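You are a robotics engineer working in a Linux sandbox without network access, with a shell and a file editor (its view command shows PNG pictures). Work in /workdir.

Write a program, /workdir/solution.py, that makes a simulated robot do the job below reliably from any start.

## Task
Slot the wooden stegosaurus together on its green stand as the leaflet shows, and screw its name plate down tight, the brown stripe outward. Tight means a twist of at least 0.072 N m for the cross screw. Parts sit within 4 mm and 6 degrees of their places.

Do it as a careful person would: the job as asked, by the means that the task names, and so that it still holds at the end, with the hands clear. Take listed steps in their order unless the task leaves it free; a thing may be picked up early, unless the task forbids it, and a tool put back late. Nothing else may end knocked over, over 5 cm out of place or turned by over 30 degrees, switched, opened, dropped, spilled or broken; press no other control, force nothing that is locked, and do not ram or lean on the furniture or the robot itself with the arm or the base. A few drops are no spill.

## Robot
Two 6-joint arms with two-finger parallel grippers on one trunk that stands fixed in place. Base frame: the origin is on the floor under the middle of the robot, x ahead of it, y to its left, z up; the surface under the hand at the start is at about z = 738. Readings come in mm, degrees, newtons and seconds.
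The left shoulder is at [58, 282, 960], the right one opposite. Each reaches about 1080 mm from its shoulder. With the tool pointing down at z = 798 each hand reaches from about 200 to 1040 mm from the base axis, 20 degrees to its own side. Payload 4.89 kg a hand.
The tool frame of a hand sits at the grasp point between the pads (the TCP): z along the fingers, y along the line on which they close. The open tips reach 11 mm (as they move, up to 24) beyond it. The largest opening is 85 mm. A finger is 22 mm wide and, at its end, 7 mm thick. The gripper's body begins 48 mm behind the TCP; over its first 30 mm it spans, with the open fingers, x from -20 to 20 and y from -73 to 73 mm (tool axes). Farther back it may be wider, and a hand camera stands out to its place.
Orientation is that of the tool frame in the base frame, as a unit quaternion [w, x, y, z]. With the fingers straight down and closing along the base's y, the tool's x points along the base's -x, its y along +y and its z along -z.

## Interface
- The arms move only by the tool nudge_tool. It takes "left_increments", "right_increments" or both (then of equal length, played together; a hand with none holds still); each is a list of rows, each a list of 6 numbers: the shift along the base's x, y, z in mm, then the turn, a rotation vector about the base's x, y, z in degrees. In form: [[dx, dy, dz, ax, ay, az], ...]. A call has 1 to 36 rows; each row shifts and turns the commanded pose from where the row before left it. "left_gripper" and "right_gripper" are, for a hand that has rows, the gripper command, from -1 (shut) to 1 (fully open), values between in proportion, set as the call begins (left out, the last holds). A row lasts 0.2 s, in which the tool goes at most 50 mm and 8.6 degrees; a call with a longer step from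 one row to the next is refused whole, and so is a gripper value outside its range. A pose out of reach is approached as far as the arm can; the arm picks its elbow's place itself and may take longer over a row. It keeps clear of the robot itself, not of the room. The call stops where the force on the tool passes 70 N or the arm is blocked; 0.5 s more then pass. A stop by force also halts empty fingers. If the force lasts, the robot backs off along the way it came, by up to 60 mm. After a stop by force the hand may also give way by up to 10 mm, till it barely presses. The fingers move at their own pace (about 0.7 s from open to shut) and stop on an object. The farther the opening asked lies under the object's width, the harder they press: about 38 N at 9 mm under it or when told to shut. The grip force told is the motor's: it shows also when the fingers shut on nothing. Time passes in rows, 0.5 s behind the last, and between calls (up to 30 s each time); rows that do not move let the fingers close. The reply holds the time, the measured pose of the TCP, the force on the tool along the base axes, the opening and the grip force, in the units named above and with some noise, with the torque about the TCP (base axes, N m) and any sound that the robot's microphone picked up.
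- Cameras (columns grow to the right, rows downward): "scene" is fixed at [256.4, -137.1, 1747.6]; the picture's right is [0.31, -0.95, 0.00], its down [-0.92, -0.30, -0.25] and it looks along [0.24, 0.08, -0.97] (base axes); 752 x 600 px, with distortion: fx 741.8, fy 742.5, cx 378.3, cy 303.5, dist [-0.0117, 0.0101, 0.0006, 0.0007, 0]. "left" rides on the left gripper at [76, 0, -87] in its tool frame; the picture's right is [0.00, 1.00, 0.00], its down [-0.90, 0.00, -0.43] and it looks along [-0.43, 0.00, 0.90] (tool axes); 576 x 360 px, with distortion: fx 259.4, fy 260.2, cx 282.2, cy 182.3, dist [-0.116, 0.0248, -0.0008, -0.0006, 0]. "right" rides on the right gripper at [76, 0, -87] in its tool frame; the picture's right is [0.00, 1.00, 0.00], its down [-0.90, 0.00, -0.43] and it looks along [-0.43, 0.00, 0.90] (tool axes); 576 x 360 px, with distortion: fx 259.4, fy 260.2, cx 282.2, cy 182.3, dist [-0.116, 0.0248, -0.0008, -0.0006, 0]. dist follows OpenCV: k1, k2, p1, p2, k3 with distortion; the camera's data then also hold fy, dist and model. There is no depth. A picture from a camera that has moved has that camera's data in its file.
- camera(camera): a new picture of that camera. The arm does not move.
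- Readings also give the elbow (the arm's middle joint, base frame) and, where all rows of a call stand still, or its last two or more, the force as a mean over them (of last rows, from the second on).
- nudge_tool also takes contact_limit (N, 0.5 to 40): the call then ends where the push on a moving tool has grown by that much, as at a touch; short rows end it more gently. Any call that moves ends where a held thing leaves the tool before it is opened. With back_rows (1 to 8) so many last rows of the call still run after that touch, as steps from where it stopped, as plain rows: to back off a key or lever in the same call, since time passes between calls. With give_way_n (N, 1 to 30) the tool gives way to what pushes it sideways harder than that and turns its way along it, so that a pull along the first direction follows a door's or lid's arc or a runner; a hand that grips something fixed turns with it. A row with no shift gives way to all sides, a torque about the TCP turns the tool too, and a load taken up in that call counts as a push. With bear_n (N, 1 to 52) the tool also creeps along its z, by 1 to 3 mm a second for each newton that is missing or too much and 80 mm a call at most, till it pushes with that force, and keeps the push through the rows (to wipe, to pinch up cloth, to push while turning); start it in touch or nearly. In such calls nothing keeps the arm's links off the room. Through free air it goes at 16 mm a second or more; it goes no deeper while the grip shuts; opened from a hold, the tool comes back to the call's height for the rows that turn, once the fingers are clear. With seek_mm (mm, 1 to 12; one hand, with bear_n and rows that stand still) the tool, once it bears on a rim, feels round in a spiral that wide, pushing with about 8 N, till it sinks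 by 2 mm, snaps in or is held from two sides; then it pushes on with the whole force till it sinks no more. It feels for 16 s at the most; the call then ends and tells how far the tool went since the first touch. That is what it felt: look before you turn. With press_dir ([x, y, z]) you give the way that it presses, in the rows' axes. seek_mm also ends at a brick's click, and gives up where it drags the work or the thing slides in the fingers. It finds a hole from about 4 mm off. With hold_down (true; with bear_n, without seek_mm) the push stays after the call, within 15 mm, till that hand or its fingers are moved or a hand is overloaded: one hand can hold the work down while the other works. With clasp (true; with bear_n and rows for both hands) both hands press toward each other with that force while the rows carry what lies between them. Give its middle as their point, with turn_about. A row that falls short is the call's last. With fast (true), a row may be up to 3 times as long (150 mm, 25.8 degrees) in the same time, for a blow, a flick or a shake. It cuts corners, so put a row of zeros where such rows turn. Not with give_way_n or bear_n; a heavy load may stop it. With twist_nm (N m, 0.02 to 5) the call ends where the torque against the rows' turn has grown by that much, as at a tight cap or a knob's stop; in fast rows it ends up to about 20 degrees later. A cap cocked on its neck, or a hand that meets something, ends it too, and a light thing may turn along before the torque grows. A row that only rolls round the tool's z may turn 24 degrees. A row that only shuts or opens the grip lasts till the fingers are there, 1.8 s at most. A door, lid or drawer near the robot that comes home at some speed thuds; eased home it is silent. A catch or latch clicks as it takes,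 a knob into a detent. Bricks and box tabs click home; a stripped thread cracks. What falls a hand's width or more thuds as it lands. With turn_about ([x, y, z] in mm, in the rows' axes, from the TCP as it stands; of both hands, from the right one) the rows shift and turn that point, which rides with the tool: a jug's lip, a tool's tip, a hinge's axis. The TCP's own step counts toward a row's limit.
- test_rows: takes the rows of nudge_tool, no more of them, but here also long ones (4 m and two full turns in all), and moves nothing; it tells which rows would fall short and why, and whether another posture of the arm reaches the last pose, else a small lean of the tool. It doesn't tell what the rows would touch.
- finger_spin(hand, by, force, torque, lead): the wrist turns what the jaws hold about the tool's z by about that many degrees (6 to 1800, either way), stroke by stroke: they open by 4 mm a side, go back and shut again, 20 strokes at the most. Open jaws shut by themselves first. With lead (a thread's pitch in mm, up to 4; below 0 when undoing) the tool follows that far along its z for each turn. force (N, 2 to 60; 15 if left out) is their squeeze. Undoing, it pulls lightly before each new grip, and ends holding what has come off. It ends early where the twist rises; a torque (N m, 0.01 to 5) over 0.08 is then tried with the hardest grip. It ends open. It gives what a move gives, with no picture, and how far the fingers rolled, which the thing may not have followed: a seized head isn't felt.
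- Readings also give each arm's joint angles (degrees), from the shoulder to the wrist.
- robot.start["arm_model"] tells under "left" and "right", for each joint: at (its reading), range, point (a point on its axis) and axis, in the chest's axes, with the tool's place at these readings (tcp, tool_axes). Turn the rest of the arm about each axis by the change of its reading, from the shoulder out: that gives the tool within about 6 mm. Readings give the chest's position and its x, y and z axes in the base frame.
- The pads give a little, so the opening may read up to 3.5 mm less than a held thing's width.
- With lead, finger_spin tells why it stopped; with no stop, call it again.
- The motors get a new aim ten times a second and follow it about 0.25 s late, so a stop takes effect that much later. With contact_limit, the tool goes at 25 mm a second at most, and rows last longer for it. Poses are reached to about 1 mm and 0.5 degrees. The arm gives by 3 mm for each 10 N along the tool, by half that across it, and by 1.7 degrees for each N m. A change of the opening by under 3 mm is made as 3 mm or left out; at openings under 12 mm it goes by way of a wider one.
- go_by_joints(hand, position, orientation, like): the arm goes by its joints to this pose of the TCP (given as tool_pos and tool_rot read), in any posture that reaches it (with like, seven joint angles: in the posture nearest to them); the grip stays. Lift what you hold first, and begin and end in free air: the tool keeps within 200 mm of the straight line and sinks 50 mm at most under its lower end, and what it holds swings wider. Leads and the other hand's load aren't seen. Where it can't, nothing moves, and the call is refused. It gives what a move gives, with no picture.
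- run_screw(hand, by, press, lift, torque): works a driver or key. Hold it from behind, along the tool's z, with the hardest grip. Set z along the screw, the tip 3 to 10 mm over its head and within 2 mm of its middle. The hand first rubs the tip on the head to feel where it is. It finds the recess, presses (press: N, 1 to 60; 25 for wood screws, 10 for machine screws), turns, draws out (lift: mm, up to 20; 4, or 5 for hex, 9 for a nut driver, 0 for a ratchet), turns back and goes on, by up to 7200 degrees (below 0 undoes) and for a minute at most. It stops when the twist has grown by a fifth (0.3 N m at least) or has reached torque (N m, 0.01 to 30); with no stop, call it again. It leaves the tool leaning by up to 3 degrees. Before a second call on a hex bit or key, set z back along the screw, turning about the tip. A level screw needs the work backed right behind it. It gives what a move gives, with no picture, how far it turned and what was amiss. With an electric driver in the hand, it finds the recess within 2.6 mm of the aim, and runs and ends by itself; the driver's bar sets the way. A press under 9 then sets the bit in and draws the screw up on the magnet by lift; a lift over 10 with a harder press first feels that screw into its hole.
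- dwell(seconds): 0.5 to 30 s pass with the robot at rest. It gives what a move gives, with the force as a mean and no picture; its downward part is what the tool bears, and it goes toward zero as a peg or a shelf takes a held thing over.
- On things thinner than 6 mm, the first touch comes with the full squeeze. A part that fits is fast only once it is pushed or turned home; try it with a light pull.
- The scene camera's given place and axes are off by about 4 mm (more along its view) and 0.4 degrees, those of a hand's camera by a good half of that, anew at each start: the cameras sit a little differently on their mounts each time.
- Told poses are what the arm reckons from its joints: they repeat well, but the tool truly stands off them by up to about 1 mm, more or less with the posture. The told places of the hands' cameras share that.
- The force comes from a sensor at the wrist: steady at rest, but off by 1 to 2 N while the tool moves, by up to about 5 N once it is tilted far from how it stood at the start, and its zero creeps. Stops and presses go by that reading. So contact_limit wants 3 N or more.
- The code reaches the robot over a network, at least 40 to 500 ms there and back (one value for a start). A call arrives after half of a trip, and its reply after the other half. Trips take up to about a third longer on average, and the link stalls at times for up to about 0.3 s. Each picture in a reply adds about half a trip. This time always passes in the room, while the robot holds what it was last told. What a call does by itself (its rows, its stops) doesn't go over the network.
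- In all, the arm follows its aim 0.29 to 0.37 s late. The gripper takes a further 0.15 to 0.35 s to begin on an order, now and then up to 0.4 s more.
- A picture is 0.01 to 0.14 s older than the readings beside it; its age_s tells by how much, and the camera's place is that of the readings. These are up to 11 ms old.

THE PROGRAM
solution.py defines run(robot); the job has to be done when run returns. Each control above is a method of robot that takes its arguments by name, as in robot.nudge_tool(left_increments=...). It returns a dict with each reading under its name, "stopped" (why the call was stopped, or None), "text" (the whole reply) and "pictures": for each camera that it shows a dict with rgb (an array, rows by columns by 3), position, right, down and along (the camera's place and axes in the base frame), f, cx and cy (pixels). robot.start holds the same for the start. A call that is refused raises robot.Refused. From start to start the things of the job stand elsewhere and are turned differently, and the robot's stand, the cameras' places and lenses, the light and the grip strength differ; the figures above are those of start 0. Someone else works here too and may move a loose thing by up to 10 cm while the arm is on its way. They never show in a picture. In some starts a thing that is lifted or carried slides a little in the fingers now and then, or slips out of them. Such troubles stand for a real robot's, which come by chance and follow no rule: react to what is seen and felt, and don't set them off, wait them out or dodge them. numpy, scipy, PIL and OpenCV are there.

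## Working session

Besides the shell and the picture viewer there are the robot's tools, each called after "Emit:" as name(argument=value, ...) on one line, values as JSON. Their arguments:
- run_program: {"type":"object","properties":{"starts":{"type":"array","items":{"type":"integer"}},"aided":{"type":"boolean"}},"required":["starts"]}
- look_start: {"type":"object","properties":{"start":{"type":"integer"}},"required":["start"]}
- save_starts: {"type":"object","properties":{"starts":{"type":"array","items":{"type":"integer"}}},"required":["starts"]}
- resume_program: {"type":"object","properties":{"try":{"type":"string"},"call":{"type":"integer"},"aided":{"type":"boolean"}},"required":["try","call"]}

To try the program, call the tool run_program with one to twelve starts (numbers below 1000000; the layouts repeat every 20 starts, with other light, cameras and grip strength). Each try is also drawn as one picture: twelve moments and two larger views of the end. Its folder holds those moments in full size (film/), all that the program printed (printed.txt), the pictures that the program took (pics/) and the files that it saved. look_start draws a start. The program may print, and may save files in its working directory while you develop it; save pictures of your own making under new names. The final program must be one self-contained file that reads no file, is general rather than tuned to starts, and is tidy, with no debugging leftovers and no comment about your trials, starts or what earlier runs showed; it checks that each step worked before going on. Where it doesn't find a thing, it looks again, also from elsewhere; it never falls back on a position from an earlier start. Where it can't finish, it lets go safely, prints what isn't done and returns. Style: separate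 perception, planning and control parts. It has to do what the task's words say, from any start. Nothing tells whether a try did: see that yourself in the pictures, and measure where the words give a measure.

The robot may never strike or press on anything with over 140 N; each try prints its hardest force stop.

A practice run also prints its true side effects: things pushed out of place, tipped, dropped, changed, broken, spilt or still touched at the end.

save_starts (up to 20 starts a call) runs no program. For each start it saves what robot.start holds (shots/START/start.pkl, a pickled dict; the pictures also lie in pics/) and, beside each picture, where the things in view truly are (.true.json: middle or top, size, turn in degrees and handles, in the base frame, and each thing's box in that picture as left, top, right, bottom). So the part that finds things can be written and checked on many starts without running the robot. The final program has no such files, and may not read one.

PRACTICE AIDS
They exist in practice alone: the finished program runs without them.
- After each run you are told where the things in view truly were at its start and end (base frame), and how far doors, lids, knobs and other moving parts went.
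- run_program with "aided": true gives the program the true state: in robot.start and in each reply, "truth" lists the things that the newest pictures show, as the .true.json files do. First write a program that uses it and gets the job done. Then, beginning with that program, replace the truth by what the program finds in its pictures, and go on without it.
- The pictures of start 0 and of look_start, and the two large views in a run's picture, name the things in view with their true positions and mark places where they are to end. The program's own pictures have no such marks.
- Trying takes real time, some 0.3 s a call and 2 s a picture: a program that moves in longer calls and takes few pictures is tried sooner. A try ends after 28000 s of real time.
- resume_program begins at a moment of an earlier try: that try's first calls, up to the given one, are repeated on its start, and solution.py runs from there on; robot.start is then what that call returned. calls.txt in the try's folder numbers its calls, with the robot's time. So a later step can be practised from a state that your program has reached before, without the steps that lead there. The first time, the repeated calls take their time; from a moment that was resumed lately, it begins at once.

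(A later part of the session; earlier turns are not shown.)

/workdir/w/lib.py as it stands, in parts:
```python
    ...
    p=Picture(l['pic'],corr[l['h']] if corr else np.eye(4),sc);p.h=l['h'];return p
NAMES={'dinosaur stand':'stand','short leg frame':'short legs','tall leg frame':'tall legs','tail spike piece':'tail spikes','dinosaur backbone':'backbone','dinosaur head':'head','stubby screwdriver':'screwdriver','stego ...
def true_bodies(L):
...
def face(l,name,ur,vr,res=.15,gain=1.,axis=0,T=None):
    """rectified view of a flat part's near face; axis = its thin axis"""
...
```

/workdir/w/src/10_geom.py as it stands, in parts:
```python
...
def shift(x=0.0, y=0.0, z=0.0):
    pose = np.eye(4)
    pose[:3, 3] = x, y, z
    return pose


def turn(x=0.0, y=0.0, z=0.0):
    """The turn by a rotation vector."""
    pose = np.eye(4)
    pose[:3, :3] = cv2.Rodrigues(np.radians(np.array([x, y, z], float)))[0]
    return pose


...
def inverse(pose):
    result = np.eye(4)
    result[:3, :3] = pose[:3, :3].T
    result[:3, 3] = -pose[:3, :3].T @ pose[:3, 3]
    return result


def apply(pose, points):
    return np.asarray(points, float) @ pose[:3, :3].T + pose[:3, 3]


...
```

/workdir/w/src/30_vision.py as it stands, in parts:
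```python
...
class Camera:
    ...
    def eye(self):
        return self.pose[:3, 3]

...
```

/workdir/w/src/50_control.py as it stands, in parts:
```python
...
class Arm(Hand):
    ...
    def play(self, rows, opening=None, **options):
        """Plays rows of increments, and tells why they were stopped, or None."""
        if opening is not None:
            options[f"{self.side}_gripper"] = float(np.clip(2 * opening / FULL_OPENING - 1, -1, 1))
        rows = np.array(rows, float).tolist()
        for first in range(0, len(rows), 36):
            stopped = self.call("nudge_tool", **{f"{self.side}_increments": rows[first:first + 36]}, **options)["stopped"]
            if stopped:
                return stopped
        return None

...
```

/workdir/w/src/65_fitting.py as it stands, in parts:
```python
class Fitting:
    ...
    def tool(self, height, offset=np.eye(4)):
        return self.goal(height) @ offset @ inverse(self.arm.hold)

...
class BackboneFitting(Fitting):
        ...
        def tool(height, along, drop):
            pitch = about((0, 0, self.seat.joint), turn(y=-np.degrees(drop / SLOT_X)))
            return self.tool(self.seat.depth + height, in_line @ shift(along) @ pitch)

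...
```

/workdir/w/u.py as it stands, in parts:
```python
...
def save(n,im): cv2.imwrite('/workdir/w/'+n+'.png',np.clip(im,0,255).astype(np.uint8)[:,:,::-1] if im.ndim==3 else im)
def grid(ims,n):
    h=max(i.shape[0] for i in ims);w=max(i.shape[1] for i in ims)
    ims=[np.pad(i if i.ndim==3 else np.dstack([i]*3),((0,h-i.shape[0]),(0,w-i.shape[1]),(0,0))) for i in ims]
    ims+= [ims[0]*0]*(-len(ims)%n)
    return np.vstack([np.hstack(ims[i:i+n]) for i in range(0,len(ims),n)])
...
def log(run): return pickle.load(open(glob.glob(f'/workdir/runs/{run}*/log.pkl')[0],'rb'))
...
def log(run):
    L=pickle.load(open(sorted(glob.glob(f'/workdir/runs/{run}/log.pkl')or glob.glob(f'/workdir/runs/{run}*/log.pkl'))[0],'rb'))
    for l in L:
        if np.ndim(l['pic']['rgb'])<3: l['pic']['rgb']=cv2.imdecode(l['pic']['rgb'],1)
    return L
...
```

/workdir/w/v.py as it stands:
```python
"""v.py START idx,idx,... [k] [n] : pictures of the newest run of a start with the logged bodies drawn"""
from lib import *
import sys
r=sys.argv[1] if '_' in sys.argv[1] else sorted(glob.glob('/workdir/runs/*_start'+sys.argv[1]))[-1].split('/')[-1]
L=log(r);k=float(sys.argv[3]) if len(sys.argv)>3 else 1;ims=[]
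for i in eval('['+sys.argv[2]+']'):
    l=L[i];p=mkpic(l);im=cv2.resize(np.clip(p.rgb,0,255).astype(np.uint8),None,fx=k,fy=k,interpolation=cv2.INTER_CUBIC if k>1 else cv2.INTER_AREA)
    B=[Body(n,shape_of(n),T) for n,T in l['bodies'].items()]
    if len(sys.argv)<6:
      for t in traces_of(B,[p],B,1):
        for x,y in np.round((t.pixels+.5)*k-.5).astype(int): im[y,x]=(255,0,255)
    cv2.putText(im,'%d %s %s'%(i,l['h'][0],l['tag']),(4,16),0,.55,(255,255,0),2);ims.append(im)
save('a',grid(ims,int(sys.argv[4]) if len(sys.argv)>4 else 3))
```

View /workdir/runs/032_start6/film.png

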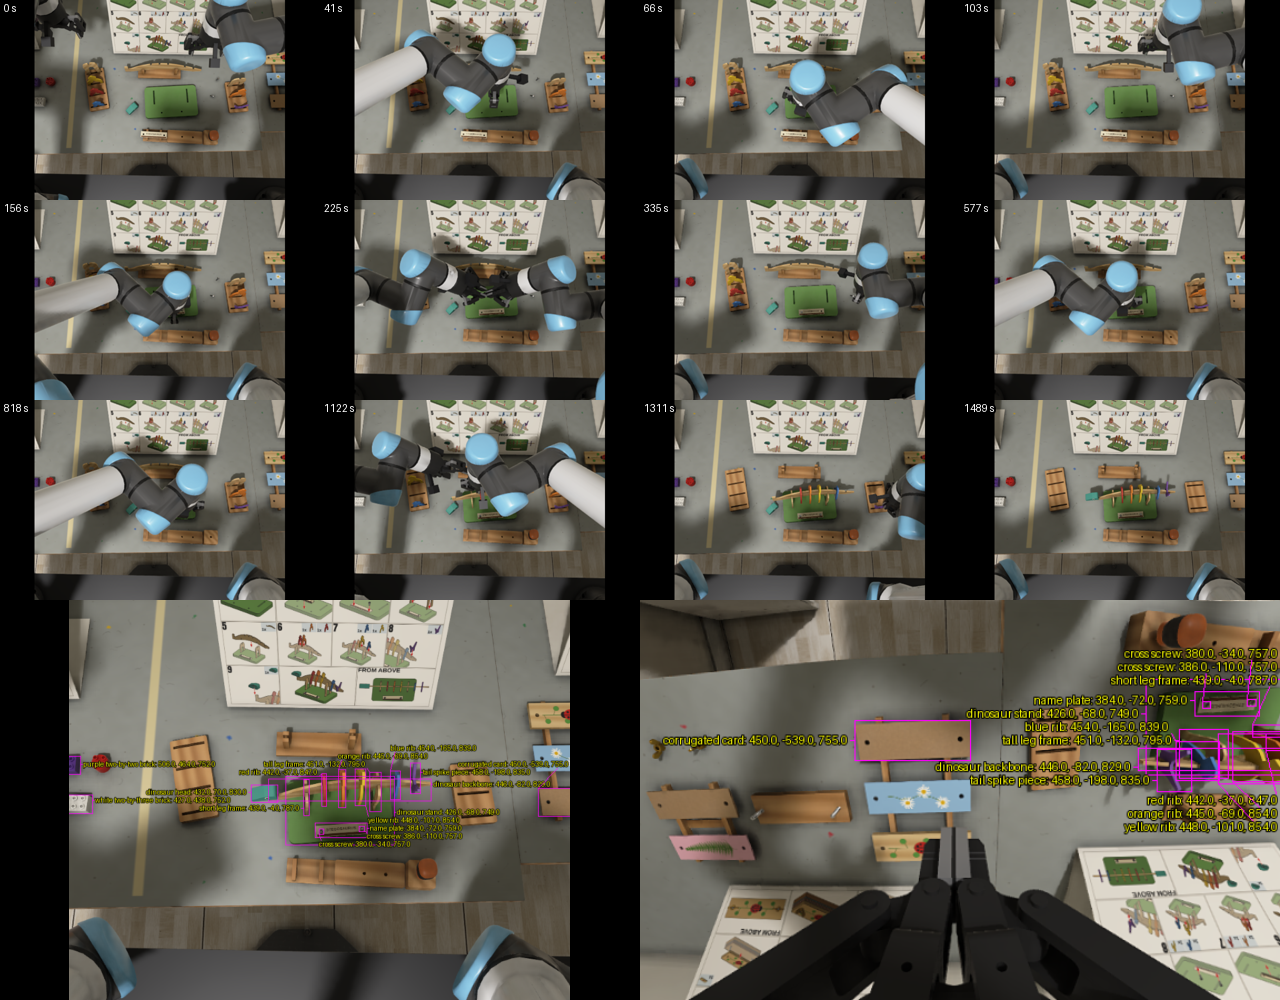

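```bash
cd /workdir/w && cat > o.sh <<'E'
#!/bin/bash
# o.sh START|RUN [pattern] [width] [from step] [to step]: newest out.txt of that start, without the survey
case $1 in *_*) f=/workdir/runs/$1;; *) f=$(ls -d /workdir/runs/*_start$1 | tail -1);; esac; echo $f
sed -n "/${4:-.}/,/${5:-NEVER}/p" $f/out.txt | grep -v -E ' p([0-9]|1[0-9]|20) (find|stand |calib|touch [0-9])' | grep -E "${2:-.}" | sed "s/  */ /g; s/\[ /[/g; s/^ *[0-9.]* //; s/{'hand.*} //; s/\(\.[0-9]\)[0-9]\( [-0-9|]\|\]\)/\1\2/g" | cut -c1-${3:-200}
E
for s in 44 45 50; do ./o.sh $s 'offered|low|grasp screw [12]|gauge|tap|spin|TROUBLE|run_screw|driven|TRUTH ame plate|stopover|seated screw| screw \[' 130 'STEP fit screw 1' 'STEP fit short' | grep -v 'TRUTH oss' | sed 's/; oss.*//'; done
```

```text
/workdir/runs/032_start44
c80 p27 screw [620.9 304.2 734.4] 0.28 [629.9 304.6 732.8 | 0.0 -78.0 -8.1]
c86 p30 screw [689.9 -312.2 734.4] 0.30 [685.6 -306.1 732.8 | -0.0 -78.0 123.8]
c92 p31 low -0.17
c94 p31 grasp screw 1 4.0 4.00 [0.4 0.1 0.4]
c101 p33 offered [-0.5 -0.8 -0.1 | -0.2 0.0 0.1] [1.7 0.0 -1.5 | 0.0 1.4 -0.2] [0.4 0.3 0.6]
c104 p33 low -0.33
c106 p33 grasp screw 1 8.8 9.00 [0.3 0.2 -1.1]
c115 p35 gauge [-0.2 -8.0 9.3 | -0.3 0.2 0.0] [0.5 0.4 0. ]
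c117 p35 tap [-0.0 -0.5 7.1 | -0.3 0.2 0.0] [0.4 -0.1 -0.1]
c119 p35 tap [-0.6 0.6 7.1 | 0.1 0.0 0.0] [0.1 0.1 -0.5]
c121 p35 tap [0.0 -1.3 7.1 | 0.1 0.0 0.0] [0.1 0.4 0.1]
c123 p35 tap [0.6 1.4 7.2 | 0.1 -0.3 -0.3] [0.4 -0.1 0. ]
c125 p35 tap [-1.8 -0.1 7.0 | -0.1 0.0 -0.0] [0. 0.3 0.4]
c127 p35 tap [1.3 -0.9 1.8 | -0.1 0.0 -0.0] [0.2 0.2 -0.5]
c129 p35 tap [1.6 -0.8 -0.2 | -0.1 0.0 -0.0] [0.6 0.2 0.1]
c132 p35 > finger_spin ['fingers rolled: 900.0', 'strokes: 7']
c135 p36 seated screw 1 0.32 [-0.2 -0.1 -1.9 | 0.3 -1.0 -0.0] name plate 0.59 [0.4 -0.6 0.0 | 0.0 0.0 -0.0]
c135 p36 TRUTH ame plate [569 -7 750] y-104 t0 rel[0. -43. 2.]
c141 p39 screw [407.9 -336.2 734.4] 0.21 [414.9 -338.9 732.7 | -0.0 -78.0 -1.0]
c148 p42 screw [382.4 -40.7 734.4] 0.21 [386.5 -41.8 732.8 | 0.0 -78.0 -5.6]
c154 p45 screw [535.4 -228.2 734.4] 0.18 [539.9 -228.7 732.7 | -0.0 -78.0 -3.5]
c161 p48 screw [617.9 121.2 734.4] 0.22 [624.5 123.8 732.7 | -0.0 -78.0 -1.1]
c168 p51 screw [472.4 -144.2 734.4] 0.15 [478.6 -151.9 732.7 | -0.0 -78.0 -29.7]
c174 p54 screw [656.9 -121.7 734.4] 0.20 [662.0 -126.0 732.8 | -0.0 -78.0 -32.9]
c202 p67 screw [620.4 304.7 734.4] 0.32 [609.3 304.4 732.8 | 0.0 -78.0 -176.5]
c208 p68 low -0.31
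c210 p68 grasp screw 2 4.0 4.00 [-0.2 -0.7 0.2]
c218 p70 offered [-0.2 -0.3 0.2 | -0.1 0.0 0.0] [0.2 0.1 -0.4 | 0.1 0.9 -0.5] [0.3 0.3 0.6]
c221 p70 low 0.52
c223 p70 grasp screw 2 9.2 9.00 [0. 0.4 -1.6]
c232 p72 gauge [-0.4 7.7 7.0 | 0.0 0.0 0.1] [0.6 0.4 0.1]
c234 p72 tap [-0.4 -0.2 -0.9 | 0.0 0.0 0.1] [0.9 -0.4 0.2]
c237 p72 > finger_spin ['fingers rolled: 900.0', 'strokes: 7']
c240 p73 seated screw 2 0.57 [-0.0 -0.1 -1.7 | 0.8 -0.5 -0.0] name plate 0.62 [0.8 -0.1 0.0 | 0.0 0.0 -0.0]
c240 p73 TRUTH ame plate [569 -7 750] y-105 t0 rel[1. -42. 2.]
c259 p78 > run_screw ['turned: 611.0']
c259 p78 driven [-1.2 -1.7 3.9 | -0.0 -0.1 -153.2] [0.3 0.6 -1.4]
c261 p79 TRUTH ame plate [567 -6 750] y-104 t0 rel[1. -43. 2.]
c263 p79 > run_screw ['turned: 601.0']
c263 p79 driven [0.5 -3.2 0.9 | 0.9 0.0 -149.5] [0.3 0. -0.8]
c265 p80 TRUTH ame plate [565 -5 750] y-103 t0 rel[1. -43. 2.]
c267 p80 > run_screw ['turned: 179.0', 'stopped: the twist has grown']
c267 p80 driven [0.2 0.6 -5.8 | -0.6 -1.0 17.3] [0.7 0.2 0.3]
c269 p81 TRUTH ame plate [564 -5 750] y-103 t0 rel[1. -43. 2.]
c279 p85 > run_screw ['turned: 611.0']
c279 p85 driven [-0.5 -3.4 4.8 | 1.8 -0.9 -160.0] [0.5 0.2 -1.7]
c281 p86 TRUTH ame plate [563 -3 750] y-104 t0 rel[0. -42. 2.]
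c283 p86 > run_screw ['turned: 0.0', 'stopped: the bit has found no recess']
c283 p86 driven [-1.8 -0.1 -4.7 | 0.5 -1.1 -29.7] [0.3 -0.3 0.2]
c285 p87 TRUTH ame plate [563 -4 750] y-104 t0 rel[0. -43. 2.]
c287 p87 > run_screw ['turned: 473.0']
c287 p87 driven [-1.6 -2.4 0.9 | 0.8 -0.8 -150.1] [0.2 0.1 -1.6]
c289 p88 TRUTH ame plate [562 -3 750] y-104 t0 rel[0. -43. 2.]
c291 p88 > run_screw ['turned: 113.0', 'stopped: the twist has grown']
c291 p88 driven [1.9 -3.2 -5.2 | 1.4 -0.4 -134.9] [0.6 -0.4 0.5]
c293 p89 TRUTH ame plate [562 -3 750] y-105 t0 rel[1. -42. 2.]
c302 p93 tap [0.4 0.1 24.5 | -0.0 -0.2 0.2] [0.5 0.3 -0.9]
c307 p95 seated screwdriver 0.41 [0.6 0.0 0.1 | 1.4 -0.5 -0.0]
/workdir/runs/032_start45
c95 p31 screw [732.6 31.0 735.5] 0.39 [737.6 42.0 733.8 | 0.0 -78.0 55.7]
c101 p32 low -0.14
c103 p32 grasp screw 1 4.0 4.00 [-0.4 0. 0.4]
c110 p34 offered [-0.0 0.1 -0.2 | -0.0 -0.0 -0.1] [0.3 -0.1 -1.0 | -0.1 0.7 0.9] [0.4 0.4 0.6]
c113 p34 low -0.47
c115 p34 grasp screw 1 8.7 9.00 [-1.5 -2.1 0.4]
c124 p36 gauge [0.4 -8.2 7.5 | -0.0 -0.0 -0.0] [0.3 0. 0.7]
c126 p36 tap [0.1 -0.2 -0.1 | -0.1 -0.1 -0.0] [0.9 0. 0.7]
c129 p36 > finger_spin ['fingers rolled: 900.0', 'strokes: 7']
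c132 p37 seated screw 1 0.44 [-0.1 -0.0 -1.5 | 0.4 -0.7 -0.0] name plate 0.59 [-0.1 -0.3 0.0 | 0.0 0.0 0.1]
c132 p37 TRUTH ame plate [692 -140 751] y-71 t0 rel[-0. -43. 2.]
c139 p40 screw [552.6 14.5 735.5] 0.39 [555.4 2.4 733.8 | -0.0 -78.0 -72.1]
c144 p41 low -0.26
c146 p41 grasp screw 2 4.0 4.00 [-0.3 0.5 0. ]
c153 p43 offered [-0.1 0.3 -0.0 | -0.1 0.0 0.0] [0.0 0.2 -0.3 | 0.0 0.3 -0.7] [0.3 0.3 0.6]
c156 p43 low 1.00
c158 p43 grasp screw 2 9.3 9.00 [-0.3 -1.5 0.3]
c167 p45 gauge [0.0 7.2 6.4 | -0.2 0.2 0.2] [0.4 -0.2 0.2]
c169 p45 tap [0.0 -0.0 -0.3 | -0.2 0.1 -0.1] [0. 0.2 0.5]
c172 p45 > finger_spin ['fingers rolled: 880.0', 'strokes: 7']
c175 p46 seated screw 2 0.46 [0.0 -0.0 -1.2 | 0.3 0.1 0.0] name plate 0.47 [-0.3 -1.1 0.0 | 0.0 0.0 0.2]
c175 p46 TRUTH ame plate [693 -139 751] y-70 t0 rel[-0. -43. 2.]
c194 p51 > run_screw ['turned: 481.0']
c194 p51 driven [0.2 1.7 4.2 | -0.0 0.2 -138.7] [0.4 0.2 -1. ]
c196 p52 TRUTH ame plate [691 -140 751] y-70 t0 rel[-1. -43. 2.]
c198 p52 > run_screw ['turned: 653.0', 'stopped: the twist has grown']
c198 p52 driven [-0.7 2.1 -2.8 | 1.4 0.2 1.9] [-0.4 -0.1 0.4]
c200 p53 TRUTH ame plate [689 -142 751] y-68 t0 rel[-0. -43. 2.]
c210 p57 > run_screw ['turned: 483.0']
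c210 p57 driven [-0.6 3.0 3.9 | -0.2 -0.1 -146.2] [0.3 0.2 -1.6]
c212 p58 TRUTH ame plate [687 -143 751] y-69 t0 rel[-0. -43. 2.]
c214 p58 > run_screw ['turned: 71.0']
c214 p58 driven [-1.8 1.8 2.8 | -0.2 -0.3 -146.8] [0. 0.3 -0.6]
c216 p59 TRUTH ame plate [686 -144 751] y-69 t0 rel[0. -44. 2.]
c218 p59 > run_screw ['turned: 684.0', 'stopped: the twist has grown']
c218 p59 driven [-0.0 1.5 -3.4 | 0.6 0.4 -8.8] [-0.1 0.4 1.3]
c220 p60 TRUTH ame plate [682 -145 766] y-68 t8 rel[-1. -41. 8.]
c229 p64 tap [0.4 -0.5 23.9 | 0.2 -0.0 -0.1] [0.2 0.2 -0.7]
c236 p66 seated screwdriver 0.54 [-0.1 -0.8 0.2 | -0.0 0.1 -0.0]
/workdir/runs/032_start50
c80 p27 screw [597.4 90.0 741.8] 0.41 [588.1 83.4 740.2 | 0.0 -78.0 -143.2]
c86 p28 low -0.34
c88 p28 grasp screw 1 4.0 4.00 [-0.6 -1. 0.4]
c95 p30 offered [-0.0 0.9 -0.1 | 0.3 -0.0 -0.0] [-0.2 -0.0 0.0 | 0.0 0.8 0.0] [0.3 0.3 0.6]
c98 p30 low 1.14
c100 p30 grasp screw 1 8.8 9.00 [0.3 0.5 0.4]
c109 p32 gauge [0.4 7.0 7.2 | -0.1 -0.0 0.1] [-0.5 0.2 0.7]
c111 p32 tap [-0.1 -0.0 -0.1 | -0.1 -0.0 0.1] [0.1 -0.2 0.3]
c114 p32 > finger_spin ['fingers rolled: 900.0', 'strokes: 7']
c117 p33 seated screw 1 0.51 [-0.0 -0.0 -1.2 | 0.2 -0.4 -0.0] name plate 0.54 [0.5 -1.1 0.0 | 0.0 0.0 0.1]
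c117 p33 TRUTH ame plate [738 -61 757] y89 t0 rel[1. -43. 2.]
c123 p36 screw [720.4 -488.9 741.8] 0.13 [723.3 -497.0 740.2 | 0.0 -78.0 -58.8]
c129 p39 screw [774.4 -280.4 741.8] 0.08 [772.9 -284.0 740.2 | 0.0 -78.0 -117.3]
c136 p42 screw [592.9 37.5 741.8] 0.17 [599.0 43.0 740.2 | -0.0 -78.0 59.1]
c143 p45 screw [579.4 -187.4 741.8] 0.20 [578.9 -179.4 740.1 | 0.0 -78.0 68.1]
c150 p48 screw [612.4 15.0 741.8] 0.19 [619.0 13.3 740.2 | -0.0 -78.0 -0.7]
c157 p51 screw [604.9 -37.4 741.8] 0.18 [613.6 -37.4 740.2 | -0.0 -78.0 -7.6]
c163 p54 screw [810.4 -482.9 741.8] 0.12 [817.8 -480.5 740.1 | 0.0 -78.0 0.1]
c191 p67 screw [798.2 -373.0 741.8] 0.40 [795.3 -367.6 740.2 | -0.0 -78.0 118.2]
c197 p68 low -0.09
c199 p68 grasp screw 2 4.0 4.00 [0. 0.1 0.8]
c206 p70 offered [0.2 -0.5 -0.7 | -0.1 0.0 0.0] [0.2 -0.0 0.0 | -0.0 0.8 -0.0] [0.3 0.3 0.6]
c211 p70 grasp screw 2 8.8 9.00 [1.3 -0.9 -0.2]
c220 p72 gauge [5.3 -5.5 7.4 | 0.2 -0.0 -0.1] [-0.2 -0.6 0.4]
c222 p72 tap [-0.4 0.2 -0.3 | 0.2 -0.0 -0.0] [-0.5 -0.6 0.7]
c225 p72 > finger_spin ['fingers rolled: 900.0', 'strokes: 7']
c228 p73 seated screw 2 0.41 [-0.1 0.0 -2.1 | -0.2 -0.8 0.0] name plate 0.55 [-0.5 -0.8 0.0 | 0.0 0.0 0.0]
c228 p73 TRUTH ame plate [735 -60 757] y89 t0 rel[1. -44. 2.]
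c248 p78 > run_screw ['turned: 462.0']
c248 p78 driven [2.1 0.2 4.6 | 3.4 0.3 -121.5] [-0.1 -0.4 -0.7]
c250 p79 TRUTH ame plate [733 -61 757] y89 t0 rel[-0. -44. 2.]
c252 p79 > run_screw ['turned: 684.0']
c252 p79 driven [4.6 1.7 1.5 | 2.2 0.4 -124.2] [-0.3 -0.7 -0.6]
c254 p80 TRUTH ame plate [730 -61 757] y88 t0 rel[1. -43. 2.]
c256 p80 > run_screw ['turned: 261.0', 'stopped: the twist has grown']
c256 p80 driven [-0.7 -0.8 -3.8 | -2.4 2.4 50.2] [0.7 0.1 0.3]
c258 p81 TRUTH ame plate [730 -62 757] y88 t0 rel[1. -44. 2.]
c268 p85 > run_screw ['turned: 876.0']
c268 p85 driven [4.9 1.2 2.9 | -1.5 4.0 -155.7] [0.2 0.1 -1. ]
c270 p86 TRUTH ame plate [727 -63 757] y88 t0 rel[1. -44. 2.]
c272 p86 > run_screw ['turned: 495.0', 'stopped: the twist has grown']
c272 p86 driven [1.8 1.3 -4.5 | -0.1 3.0 -116.1] [-0.1 -0.3 0.7]
c274 p87 TRUTH ame plate [725 -64 757] y88 t0 rel[1. -44. 2.]
c283 p91 tap [-0.5 -0.4 24.3 | -0.1 0.2 0.0] [-0.1 0.1 -0.3]
c288 p93 seated screwdriver 0.40 [-0.5 0.4 0.9 | 1.5 -1.1 -0.0]
```

```bash
cd /workdir/w && ./o.sh 44 . 190 'STEP fit short' | grep -v -E 'hover|grasp|plan'; grep -E '^c3(8[0-9]|9[0-9]) ' ../runs/032_start44/calls.log | cut -c1-200 | sed "s/nudge_tool //; s/'[a-z]*_increments': //"
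```

```text
/workdir/runs/032_start44
c307 p95 STEP fit short legs
c311 p96 TRUTH leg frame [506 -257 778] y-13 t0 rel[261. -31. 30.]
c320 p98 sighted [0.8 -0.7 -0.2 | -0.3 -0.4 0.4] [0.4 0.6 0.6 0.7]
c323 p100 sighted [-0.8 0.5 0.2 | 0.3 0.7 0.0] [0.8 0.6 0.7 0.7]
c326 p100 tap 25 0.0 -1.00
c328 p100 rolled [-2.0 0.3 12.3 | 0.0 -0.1 0.0] [0.5 0.4 -0.1]
c332 p102 sighted [-0.2 -0.0 0.1 | 0.0 -0.0 -0.2] [0.8 0.6 0.7 0.7]
c335 p102 tap 25 0.2 -1.24
c337 p102 rolled [-2.2 0.6 5.1 | 0.1 -0.1 0.1] [-0.1 0. 4.4]
c338 p102 pressed [-2.0 0.9 0.4 | 0.2 -0.1 0.1] [0.3 -0.2 13.4]
c342 p104 seated short legs 0.74 [-0.1 0.0 0.5 | -0.1 0.1 0.1]
c342 p104 TRUTH leg frame [639 48 778] y75 t0 rel[-64. 20. 30.]
c342 p104 STEP fit tall legs
c346 p105 TRUTH leg frame [607 153 786] y-25 t0 rel[-158. -36. 38.]
c356 p107 sighted [-0.0 0.0 0.5 | 0.7 0.0 -0.0] [0.9 0.7 0.6 0.6]
c359 p109 sighted [-0.2 -0.5 0.0 | -0.4 0.0 -0.2] [0.9 0.6 0.7 0.6]
c362 p109 tap 25 0.5 0.18
c364 p109 tap 25 0.5 -0.02
c366 p109 tap 25 -0.5 -0.32
c368 p109 tap 25 0.0 -0.14
c370 p109 tap 25 0.6 -0.09
c372 p109 tap 25 -0.9 0.28
c374 p109 rolled [2.0 -0.3 6.4 | 0.0 0.1 -0.1] [-0.9 0.1 3.2]
c375 p109 pressed [1.8 -0.4 1.3 | 0.2 0.1 -0.1] [0.4 -0.6 0.4]
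c379 p111 seated tall legs 0.76 [0.1 -0.0 0.3 | 0.2 0.3 0.0]
c379 p111 TRUTH leg frame [606 -78 786] y-104 t0 rel[64. 19. 38.]
c379 p111 STEP fit backbone
c382 p112 TRUTH backbone [738 -56 784] y-101 t0 rel[9. 141. 36.]
c391 p114 sighted [0.3 0.0 0.2 | 0.1 -0.0 0.0] [0.8 0.5 0.7 0.6 0. 0.5 0.7 0.4] [0.0 -0.0 -0.3 | 0.0 -0.1 0.2] [-0.0 -0.1 0.3 | 0.0 0.3 0.1]
c394 p116 sighted [0.4 -0.1 0.0 | -0.0 -0.1 -0.1] [0.8 0.5 0.7 0.6 0. 0.4 0.7 0.4] [-0.0 0.0 0.0 | -0.0 0.0 0.1] [0.3 -0.0 0.4 | -0.0 -2.0 0.0]
c396 p116 bridge [-1.6 0.6 10.4 | 0.0 -0.1 -0.1] [-0.9 -2. 1.4]
c400 p118 sighted [-0.1 0.1 -0.5 | -0.0 0.7 -0.0] [0.7 0.5 0.6 0.6 0. 0.5 0.6 0.4] [0.0 -0.1 0.0 | 0.0 -1.6 0.0] [0.2 -0.3 2.9 | 0.1 -1.4 -0.0]
c402 p118 bridge [-1.9 -0.7 9.9 | 0.2 -0.1 -0.2] [0. -1.5 -0.5]
c406 p120 sighted [0.5 0.1 0.3 | 0.2 -0.8 -0.0] [0.7 0.5 0.6 0.3 0. 0.4 0.2 0.4 ] [0.1 0.0 0.2 | -0.0 -1.4 0.0] [-0.0 -0.2 -0.0 | 0.1 1.7 0.1]
c408 p120 bridge [-0.0 -0.2 9.0 | -0.2 0.0 0.0] [0.8 -0.4 0.4]
c409 p120 TROUBLE the backbone didn't go in
c410 p120 STEP fit backbone
c414 p122 sighted [0.3 0.1 0.2 | 0.0 -1.0 -0.0] [0.7 0.4 0.3 0.1 0. 0.1 0.1 0.1] [0.1 -0.0 11.9 | 0.0 -1.3 0.0] [0.0 0.0 -0.0 | -0.0 -1.2 0.0]
c417 p124 sighted [1.3 -0.1 -1.1 | -0.2 -0.0 0.2] [0.7 0.4 0.6 0.4 0. 0.4 0.4 0.3] [0.1 0.1 0.2 | -0.0 -0.7 0.1] [0.1 -0.1 12.0 | -0.0 1.7 -0.2]
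c419 p124 bridge [3.5 0.0 9.1 | -0.2 -0.5 -0.2] [0. 0.1 -2.4]
c423 p126 sighted [-0.0 0.0 0.7 | 0.2 -0.5 -0.1] [0.8 0.4 0.7 0.4 0. 0.4 0.1 0.5] [0.1 0.0 0.1 | 0.0 -2.1 0.0] [-0.2 -0.0 -0.1 | 0.0 2.8 -0.0]
c425 p126 bridge [4.0 -0.0 10.5 | -0.1 -0.3 -0.0] [0.5 0.6 -0.3]
c429 p128 sighted [0.1 0.1 0.4 | -0.0 -0.2 -0.0] [0.8 0.5 0.6 0.3 0. 0.4 0.2 0.4] [-0.1 0.0 3.0 | -0.0 1.4 0.1] [-0.3 -0.1 0.3 | 0.1 3.6 0.1]
c431 p128 bridge [4.6 -0.0 10.6 | 0.1 0.0 -0.1] [1.4 0.6 0. ]
c432 p128 TROUBLE the backbone didn't go in
c433 p128 STEP fit backbone
c434 p128 > nudge_tool {} ['heard: thud']
c437 p128 bear short legs left [643.3 32.2 862.7 | 180.0 0.0 180.0] [-0.1 -0.3 -32.8 ] [0.7 -0.1 -0.4]
c444 p131 TROUBLE the stand isn't where it was
c444 p131 STEP fit backbone
c450 p134 find stand 0.57 [641.7 -223.7 747.0 | 0.0 0.0 -162.6]
c450 p134 TRUTH aur stand [642 -224 740] y-162 t0; ngs stand [460 -31 750] y-110 t0 rel[113. -240. 2.]
c453 p134 bear short legs left [705.7 -213.7 858.1 | 166.4 19.9 57.6] [0.8 0.1 -12.8] [-3. 2. 15.5]
c454 p134 TROUBLE the left arm didn't get there (it fell short)
c461 p134 cpu 93.54
c380 left {[-253.5, 446.5, 248.6, 34.3, -20.2, 22.5, 15]} [430.2, 480.9, 1072.7] [0.3, -0.3, -0.4] [0.07, 0.04, 0.0] 85.2 None None
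c381 right {[132.1, 22.5, -14.3, 0.0, -0.3, 93.3, 13]} [738.1, -56.2, 864.0] [0.1, -0.5, -1.0] [0.06, 0.04, -0.03] 18.0 None None
c383 right {[-0.3, 0.7, -12.1, -0.0, -0.0, -0.3, 4], 'contact_limit': 4.0} [737.9, -56.1, 852.2] [0.0, -1.1, -0.3] [0.15, 0.03, -0.02] 18.0 None None
c384 right {[0.0, 0.1, -27.9, 0.0, 0.0, 0.0, 11], 'contact_limit': 4.0} [737.4, -55.8, 824.2] [-0.5, -0.6, -0.3] [0.09, -0.04, 0.0] 18.0 None None
c385 right {[0.0, 0.0, 0.0, 0.0, 0.0, 0.0, 1], 'right_gripper': -1.0} [737.4, -55.7, 824.2] [-0.5, -0.8, -0.4] [0.13, -0.03, 0.01] 4.8 None None
c386 right {[-0.4, -0.0, 16.0, -0.0, -0.0, -0.0, 5]} [737.6, -55.8, 839.8] [0.4, -0.9, -0.8] [0.12, 0.08, -0.04] 4.8 None None
c387 right {[0.1, -0.1, 23.7, 0.0, 0.0, 0.0, 4]} [737.1, -55.9, 864.0] [-0.2, -0.7, -0.8] [0.1, 0.0, -0.03] 4.8 None None
c388 right {[-118.7, 26.3, 36.4, 0.1, 0.1, -3.2, 5]} [618.2, -29.3, 899.9] [0.2, -0.5, -0.8] [0.08, 0.07, -0.01] 4.8 None None
c389 left {[80.2, -471.5, -123.0, -12.7, -43.1, -10.7, 13]} [510.1, 9.4, 948.9] [-2.5, 0.5, -1.7] [-0.12, -0.34, 0.03] 85.2 None None
c392 right {[0.4, 0.3, -22.2, 0.1, 0.2, -0.2, 13], 'contact_limit': 4.0} [618.8, -29.2, 878.7] [0.3, -0.9, 0.2] [0.14, 0.03, 0.02] 4.8 stopped in row 13 (right hand): th
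c395 right {[0.3, 0.2, -0.8, -1.8, 0.5, -0.0, 1], 'contact_limit': 4.0} [619.1, -28.0, 879.0] [-0.4, 1.1, 1.6] [0.35, -0.01, 0.0] 4.8 None None
c396 right {[-0.2, -2.4, -16.1, 1.6, -0.1, 0.1, 33], 'contact_limit': 11.0} [619.8, -28.7, 870.4] [-0.9, -2.0, 1.4] [0.13, 0.02, 0.01] 4.8 stopped in row 29 (right hand)
c397 right {[0.0, 0.0, 5.5, 0.0, 0.0, 0.0, 4]} [620.0, -27.3, 874.5] [-0.5, -1.7, -2.9] [0.19, -0.07, -0.01] 4.8 None None
c398 right {[-1.1, -3.1, 3.4, 0.5, -0.2, -0.1, 4], 'contact_limit': 4.0} [618.8, -29.9, 877.1] [0.3, -0.6, -3.5] [0.14, 0.09, -0.03] 4.8 None None
```

```bash
cd /workdir/w && python v.py 44 "114,115,116,117" 1.6 2; grep -E '^c(39[89]|40[0-9]|43[1-6]) ' ../runs/032_start44/calls.log | cut -c1-200 | sed "s/nudge_tool //; s/'[a-z]*_increments': //"
```

```text
c398 right {[-1.1, -3.1, 3.4, 0.5, -0.2, -0.1, 4], 'contact_limit': 4.0} [618.8, -29.9, 877.1] [0.3, -0.6, -3.5] [0.14, 0.09, -0.03] 4.8 None None
c401 right {[0.6, 3.6, 2.0, -2.9, 0.6, 0.1, 4], 'contact_limit': 4.0} [619.2, -26.5, 880.4] [0.1, -0.9, -2.0] [0.09, 0.04, -0.02] 4.8 None None
c402 right {[-0.9, -3.7, -14.6, 1.9, -0.6, 0.1, 25], 'contact_limit': 11.0} [618.3, -28.1, 872.3] [0.0, -1.5, -0.5] [0.09, 0.08, -0.01] 4.8 stopped in row 22 (right hand
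c403 right {[-0.6, -0.3, 6.7, 0.3, -0.3, -0.1, 5]} [618.1, -28.4, 877.4] [-0.4, -0.5, -3.0] [-0.05, -0.02, -0.01] 4.8 None None
c404 right {[0.8, -2.0, 2.9, -0.7, 0.1, 0.3, 3], 'contact_limit': 4.0} [618.8, -29.9, 880.3] [0.3, -0.7, -3.5] [0.07, 0.05, -0.03] 4.8 None None
c407 right {[5.6, 0.0, 0.4, -0.8, 0.6, 0.1, 4], 'contact_limit': 4.0} [624.5, -29.8, 880.4] [-1.0, -0.6, -3.4] [0.04, -0.15, 0.0] 4.8 None None
c408 right {[-0.9, -3.4, -14.4, 2.0, -0.4, -0.0, 32], 'contact_limit': 11.0} [623.9, -33.6, 872.3] [0.8, -0.4, 0.4] [-0.1, 0.06, 0.0] 4.8 stopped in row 32 (right hand):
c409 right {[0.0, 0.0, 7.0, 0.0, 0.0, 0.0, 5]} [623.6, -33.8, 877.5] [-0.1, -0.5, -4.8] [0.02, -0.02, -0.03] 4.8 None None
c431 right {[0.1, 0.1, -14.6, 1.9, -0.4, -0.1, 33], 'contact_limit': 11.0} [625.7, -46.3, 872.3] [1.4, 0.6, 0.0] [0.13, 0.08, 0.0] 4.8 stopped in row 25 (right hand): th
c432 right {[0.0, 0.0, 5.4, 0.0, 0.0, 0.0, 4]} [625.1, -48.0, 876.5] [0.3, -0.5, -3.3] [0.02, 0.07, -0.02] 4.8 None None
c433 right {[0.0, 0.0, 30.0, 0.0, 0.0, 0.0, 9], 'contact_limit': 15.0} [625.2, -47.8, 906.0] [0.0, -1.0, -3.5] [-0.07, 0.07, -0.03] 4.8 None None
c434 right {[-195.1, -432.0, 164.8, -1.9, 1.4, -77.4, 13]} [429.6, -479.8, 1071.1] [-0.3, -0.2, -1.0] [0.06, 0.01, -0.02] 4.8 None thud
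c435 left {[0.0, 0.0, 0.0, 0.0, 0.0, 0.0, 1], 'left_gripper': -1.0} [514.7, 3.8, 952.2] [-1.7, 0.6, -1.6] [-0.13, -0.26, -0.01] 0.0 None None
c436 left {[128.8, 28.6, -90.0, 13.7, 43.3, 4.9, 11]} [643.0, 32.3, 862.1] [0.3, 0.1, -0.9] [-0.01, 0.06, 0.01] 0.0 None None
```

View /workdir/w/a.png

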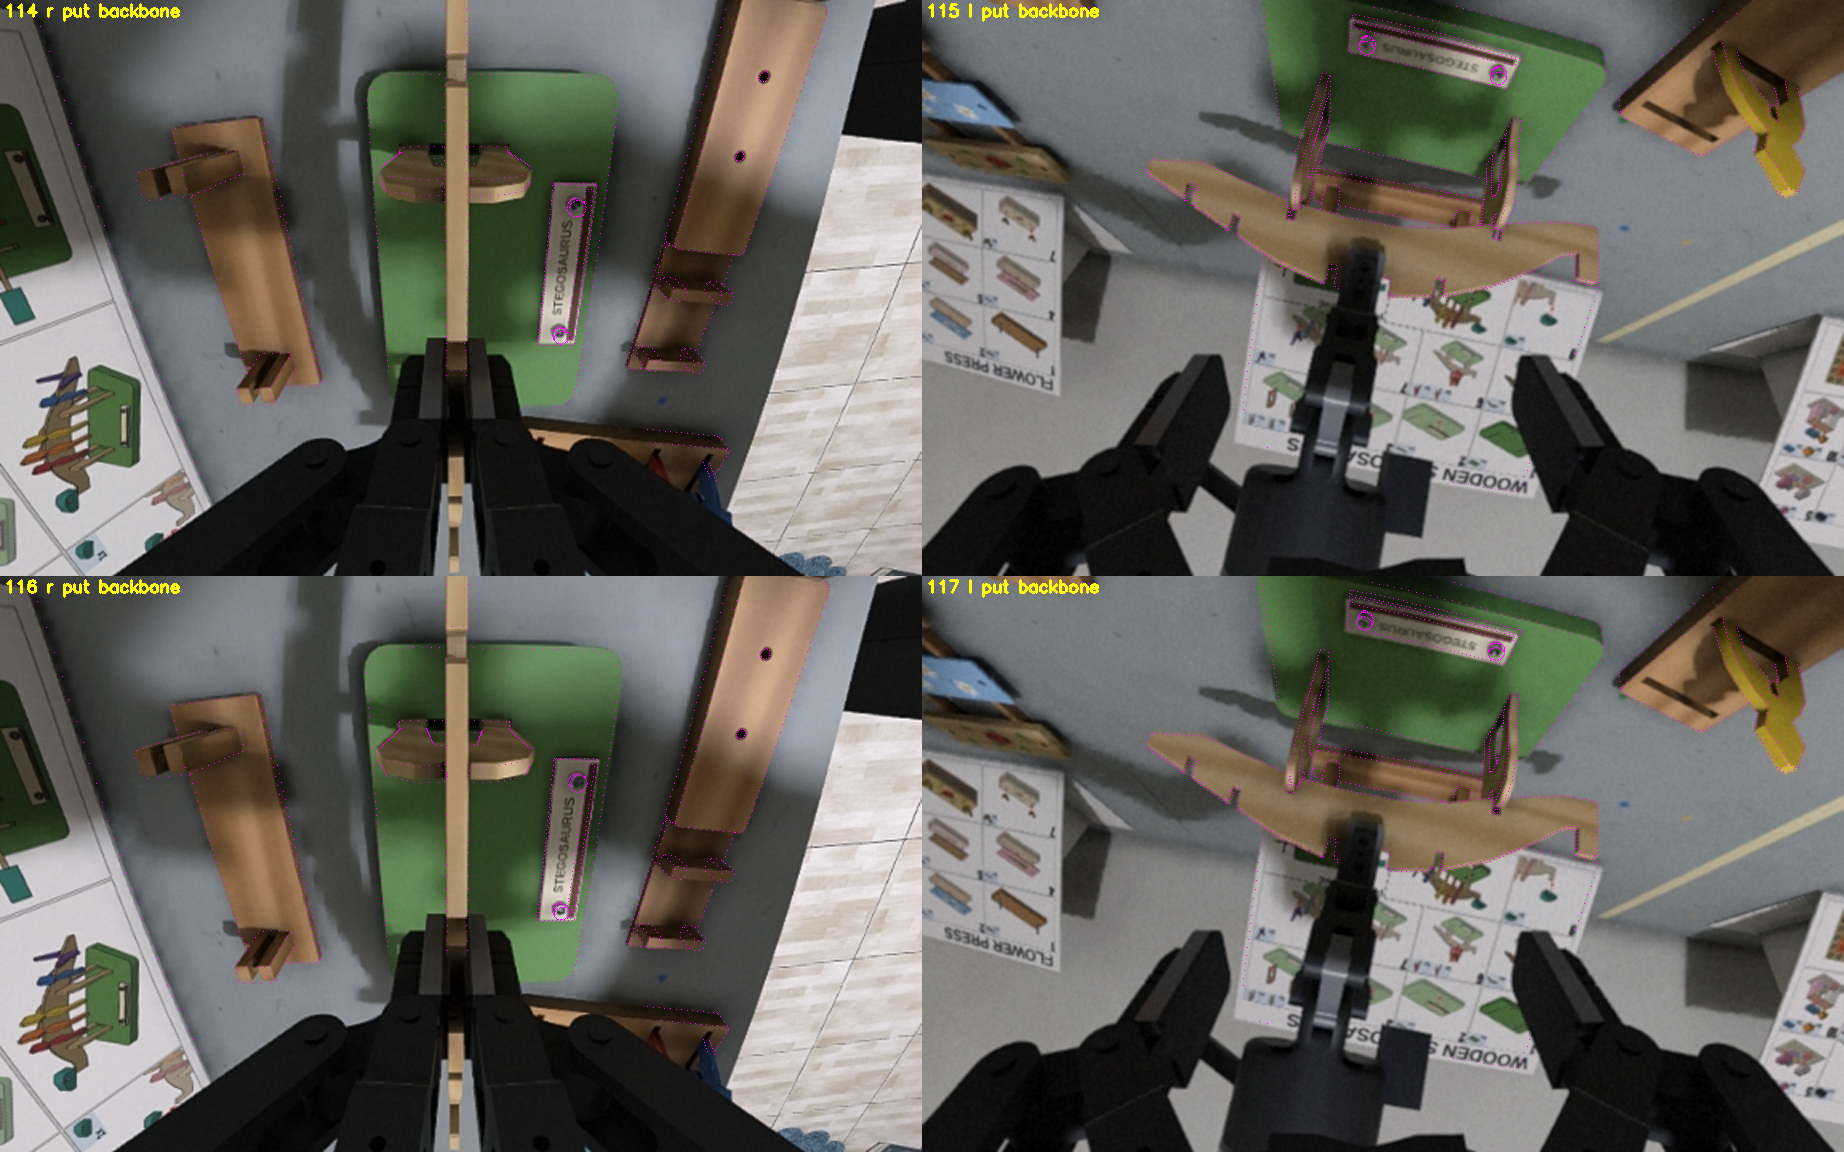

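```bash
cd /workdir/w && cat > tr.py <<'E'
"""tr.py START idx,... name,... : truth (rel. stand) and belief per picture"""
from lib import *
import sys
r=sys.argv[1] if '_' in sys.argv[1] else sorted(glob.glob('/workdir/runs/*_start'+sys.argv[1]))[-1].split('/')[-1]
L=log(r)
for i in eval('['+sys.argv[2]+']'):
    l=L[i];T=[t for t in l['truth'] if 'centre' in t];S=[t for t in T if t['name']=='dinosaur stand'];o='%d c%d %s'%(i,l['n'],l['h'][0])
    if S: o+=' stand%s y%d t%d'%(np.int32(S[0]['centre']),S[0]['yaw'],S[0]['tilt']);F=inverse(shift(*S[0]['centre'])@turn(z=S[0]['yaw'])@shift(z=8))
    else: F=np.eye(4)
    for t in T:
        if any(n in t['name'] for n in sys.argv[3].split(',')): o+='; %s%s t%d'%(t['name'].replace('dinosaur ','')[:5],apply(F,t['centre']).round(),t['tilt'])
    print(o.replace('. ',' ').replace('.]',']').replace('  ',' '))
E
python tr.py 44 "*range(109,122)" leg,"r backbone"; cat > t24.py <<'E'
from lib import *
L=log('032_start44');ims=[]
for i,j in ((112,114),(115,116),(117,118),(119,120)):
    l=L[i];hold=L[j]['loads']['right'][1];T=tool(l,'right')@hold
    ims+=[face(l,'backbone',(x-20,x+20),(z-30,z+18),.1,1.5,1,T) for x,z in((-64,15.6),(64,32.4))]
save('a',grid(ims,4))
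E
python t24.py
```

```text
109 c378 r stand[604 -11 740] y-105 t0; short[-64 18 30] t0; tall [64 19 38] t0; backb[ 9 141 36] t0
110 c379 l stand[604 -11 740] y-105 t0; short[-64 18 30] t0; tall [64 19 38] t0; backb[ 9 141 36] t0
111 c382 r stand[604 -11 740] y-105 t0; short[-64 18 30] t0; tall [64 19 38] t0; backb[ 9 141 36] t0
112 c390 l stand[604 -11 740] y-105 t0; short[-64 18 30] t0; tall [64 19 38] t0; backb[ 14 18 111] t0
113 c391 r stand[604 -11 740] y-105 t0; short[-64 18 30] t0; tall [64 19 38] t0; backb[ 14 18 111] t0
114 c393 r stand[603 -12 740] y-105 t0; short[-64 19 30] t0; tall [62 20 38] t2; backb[13 19 90] t0
115 c394 l stand[603 -12 740] y-105 t0; short[-64 19 30] t0; tall [62 20 38] t2; backb[13 19 90] t0
116 c399 r stand[603 -14 742] y-105 t1; short[-66 19 29] t2; tall [62 19 41] t2; backb[11 18 87] t0
117 c400 l stand[603 -14 742] y-105 t1; short[-66 19 29] t2; tall [62 19 41] t2; backb[11 18 87] t0
118 c405 r stand[607 -16 745] y-104 t3; short[-65 17 32] t3; tall [64 17 38] t3; backb[11 15 87] t1
119 c406 l stand[607 -16 745] y-104 t3; short[-65 17 32] t3; tall [64 17 38] t3; backb[11 15 87] t1
120 c413 l stand[610 -20 769] y-104 t2; short[-65 18 31] t3; tall [64 18 39] t2; backb[10 16 85] t1
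121 c414 r stand[610 -20 769] y-104 t2; short[-65 18 31] t3; tall [64 18 39] t2; backb[10 16 85] t1
```

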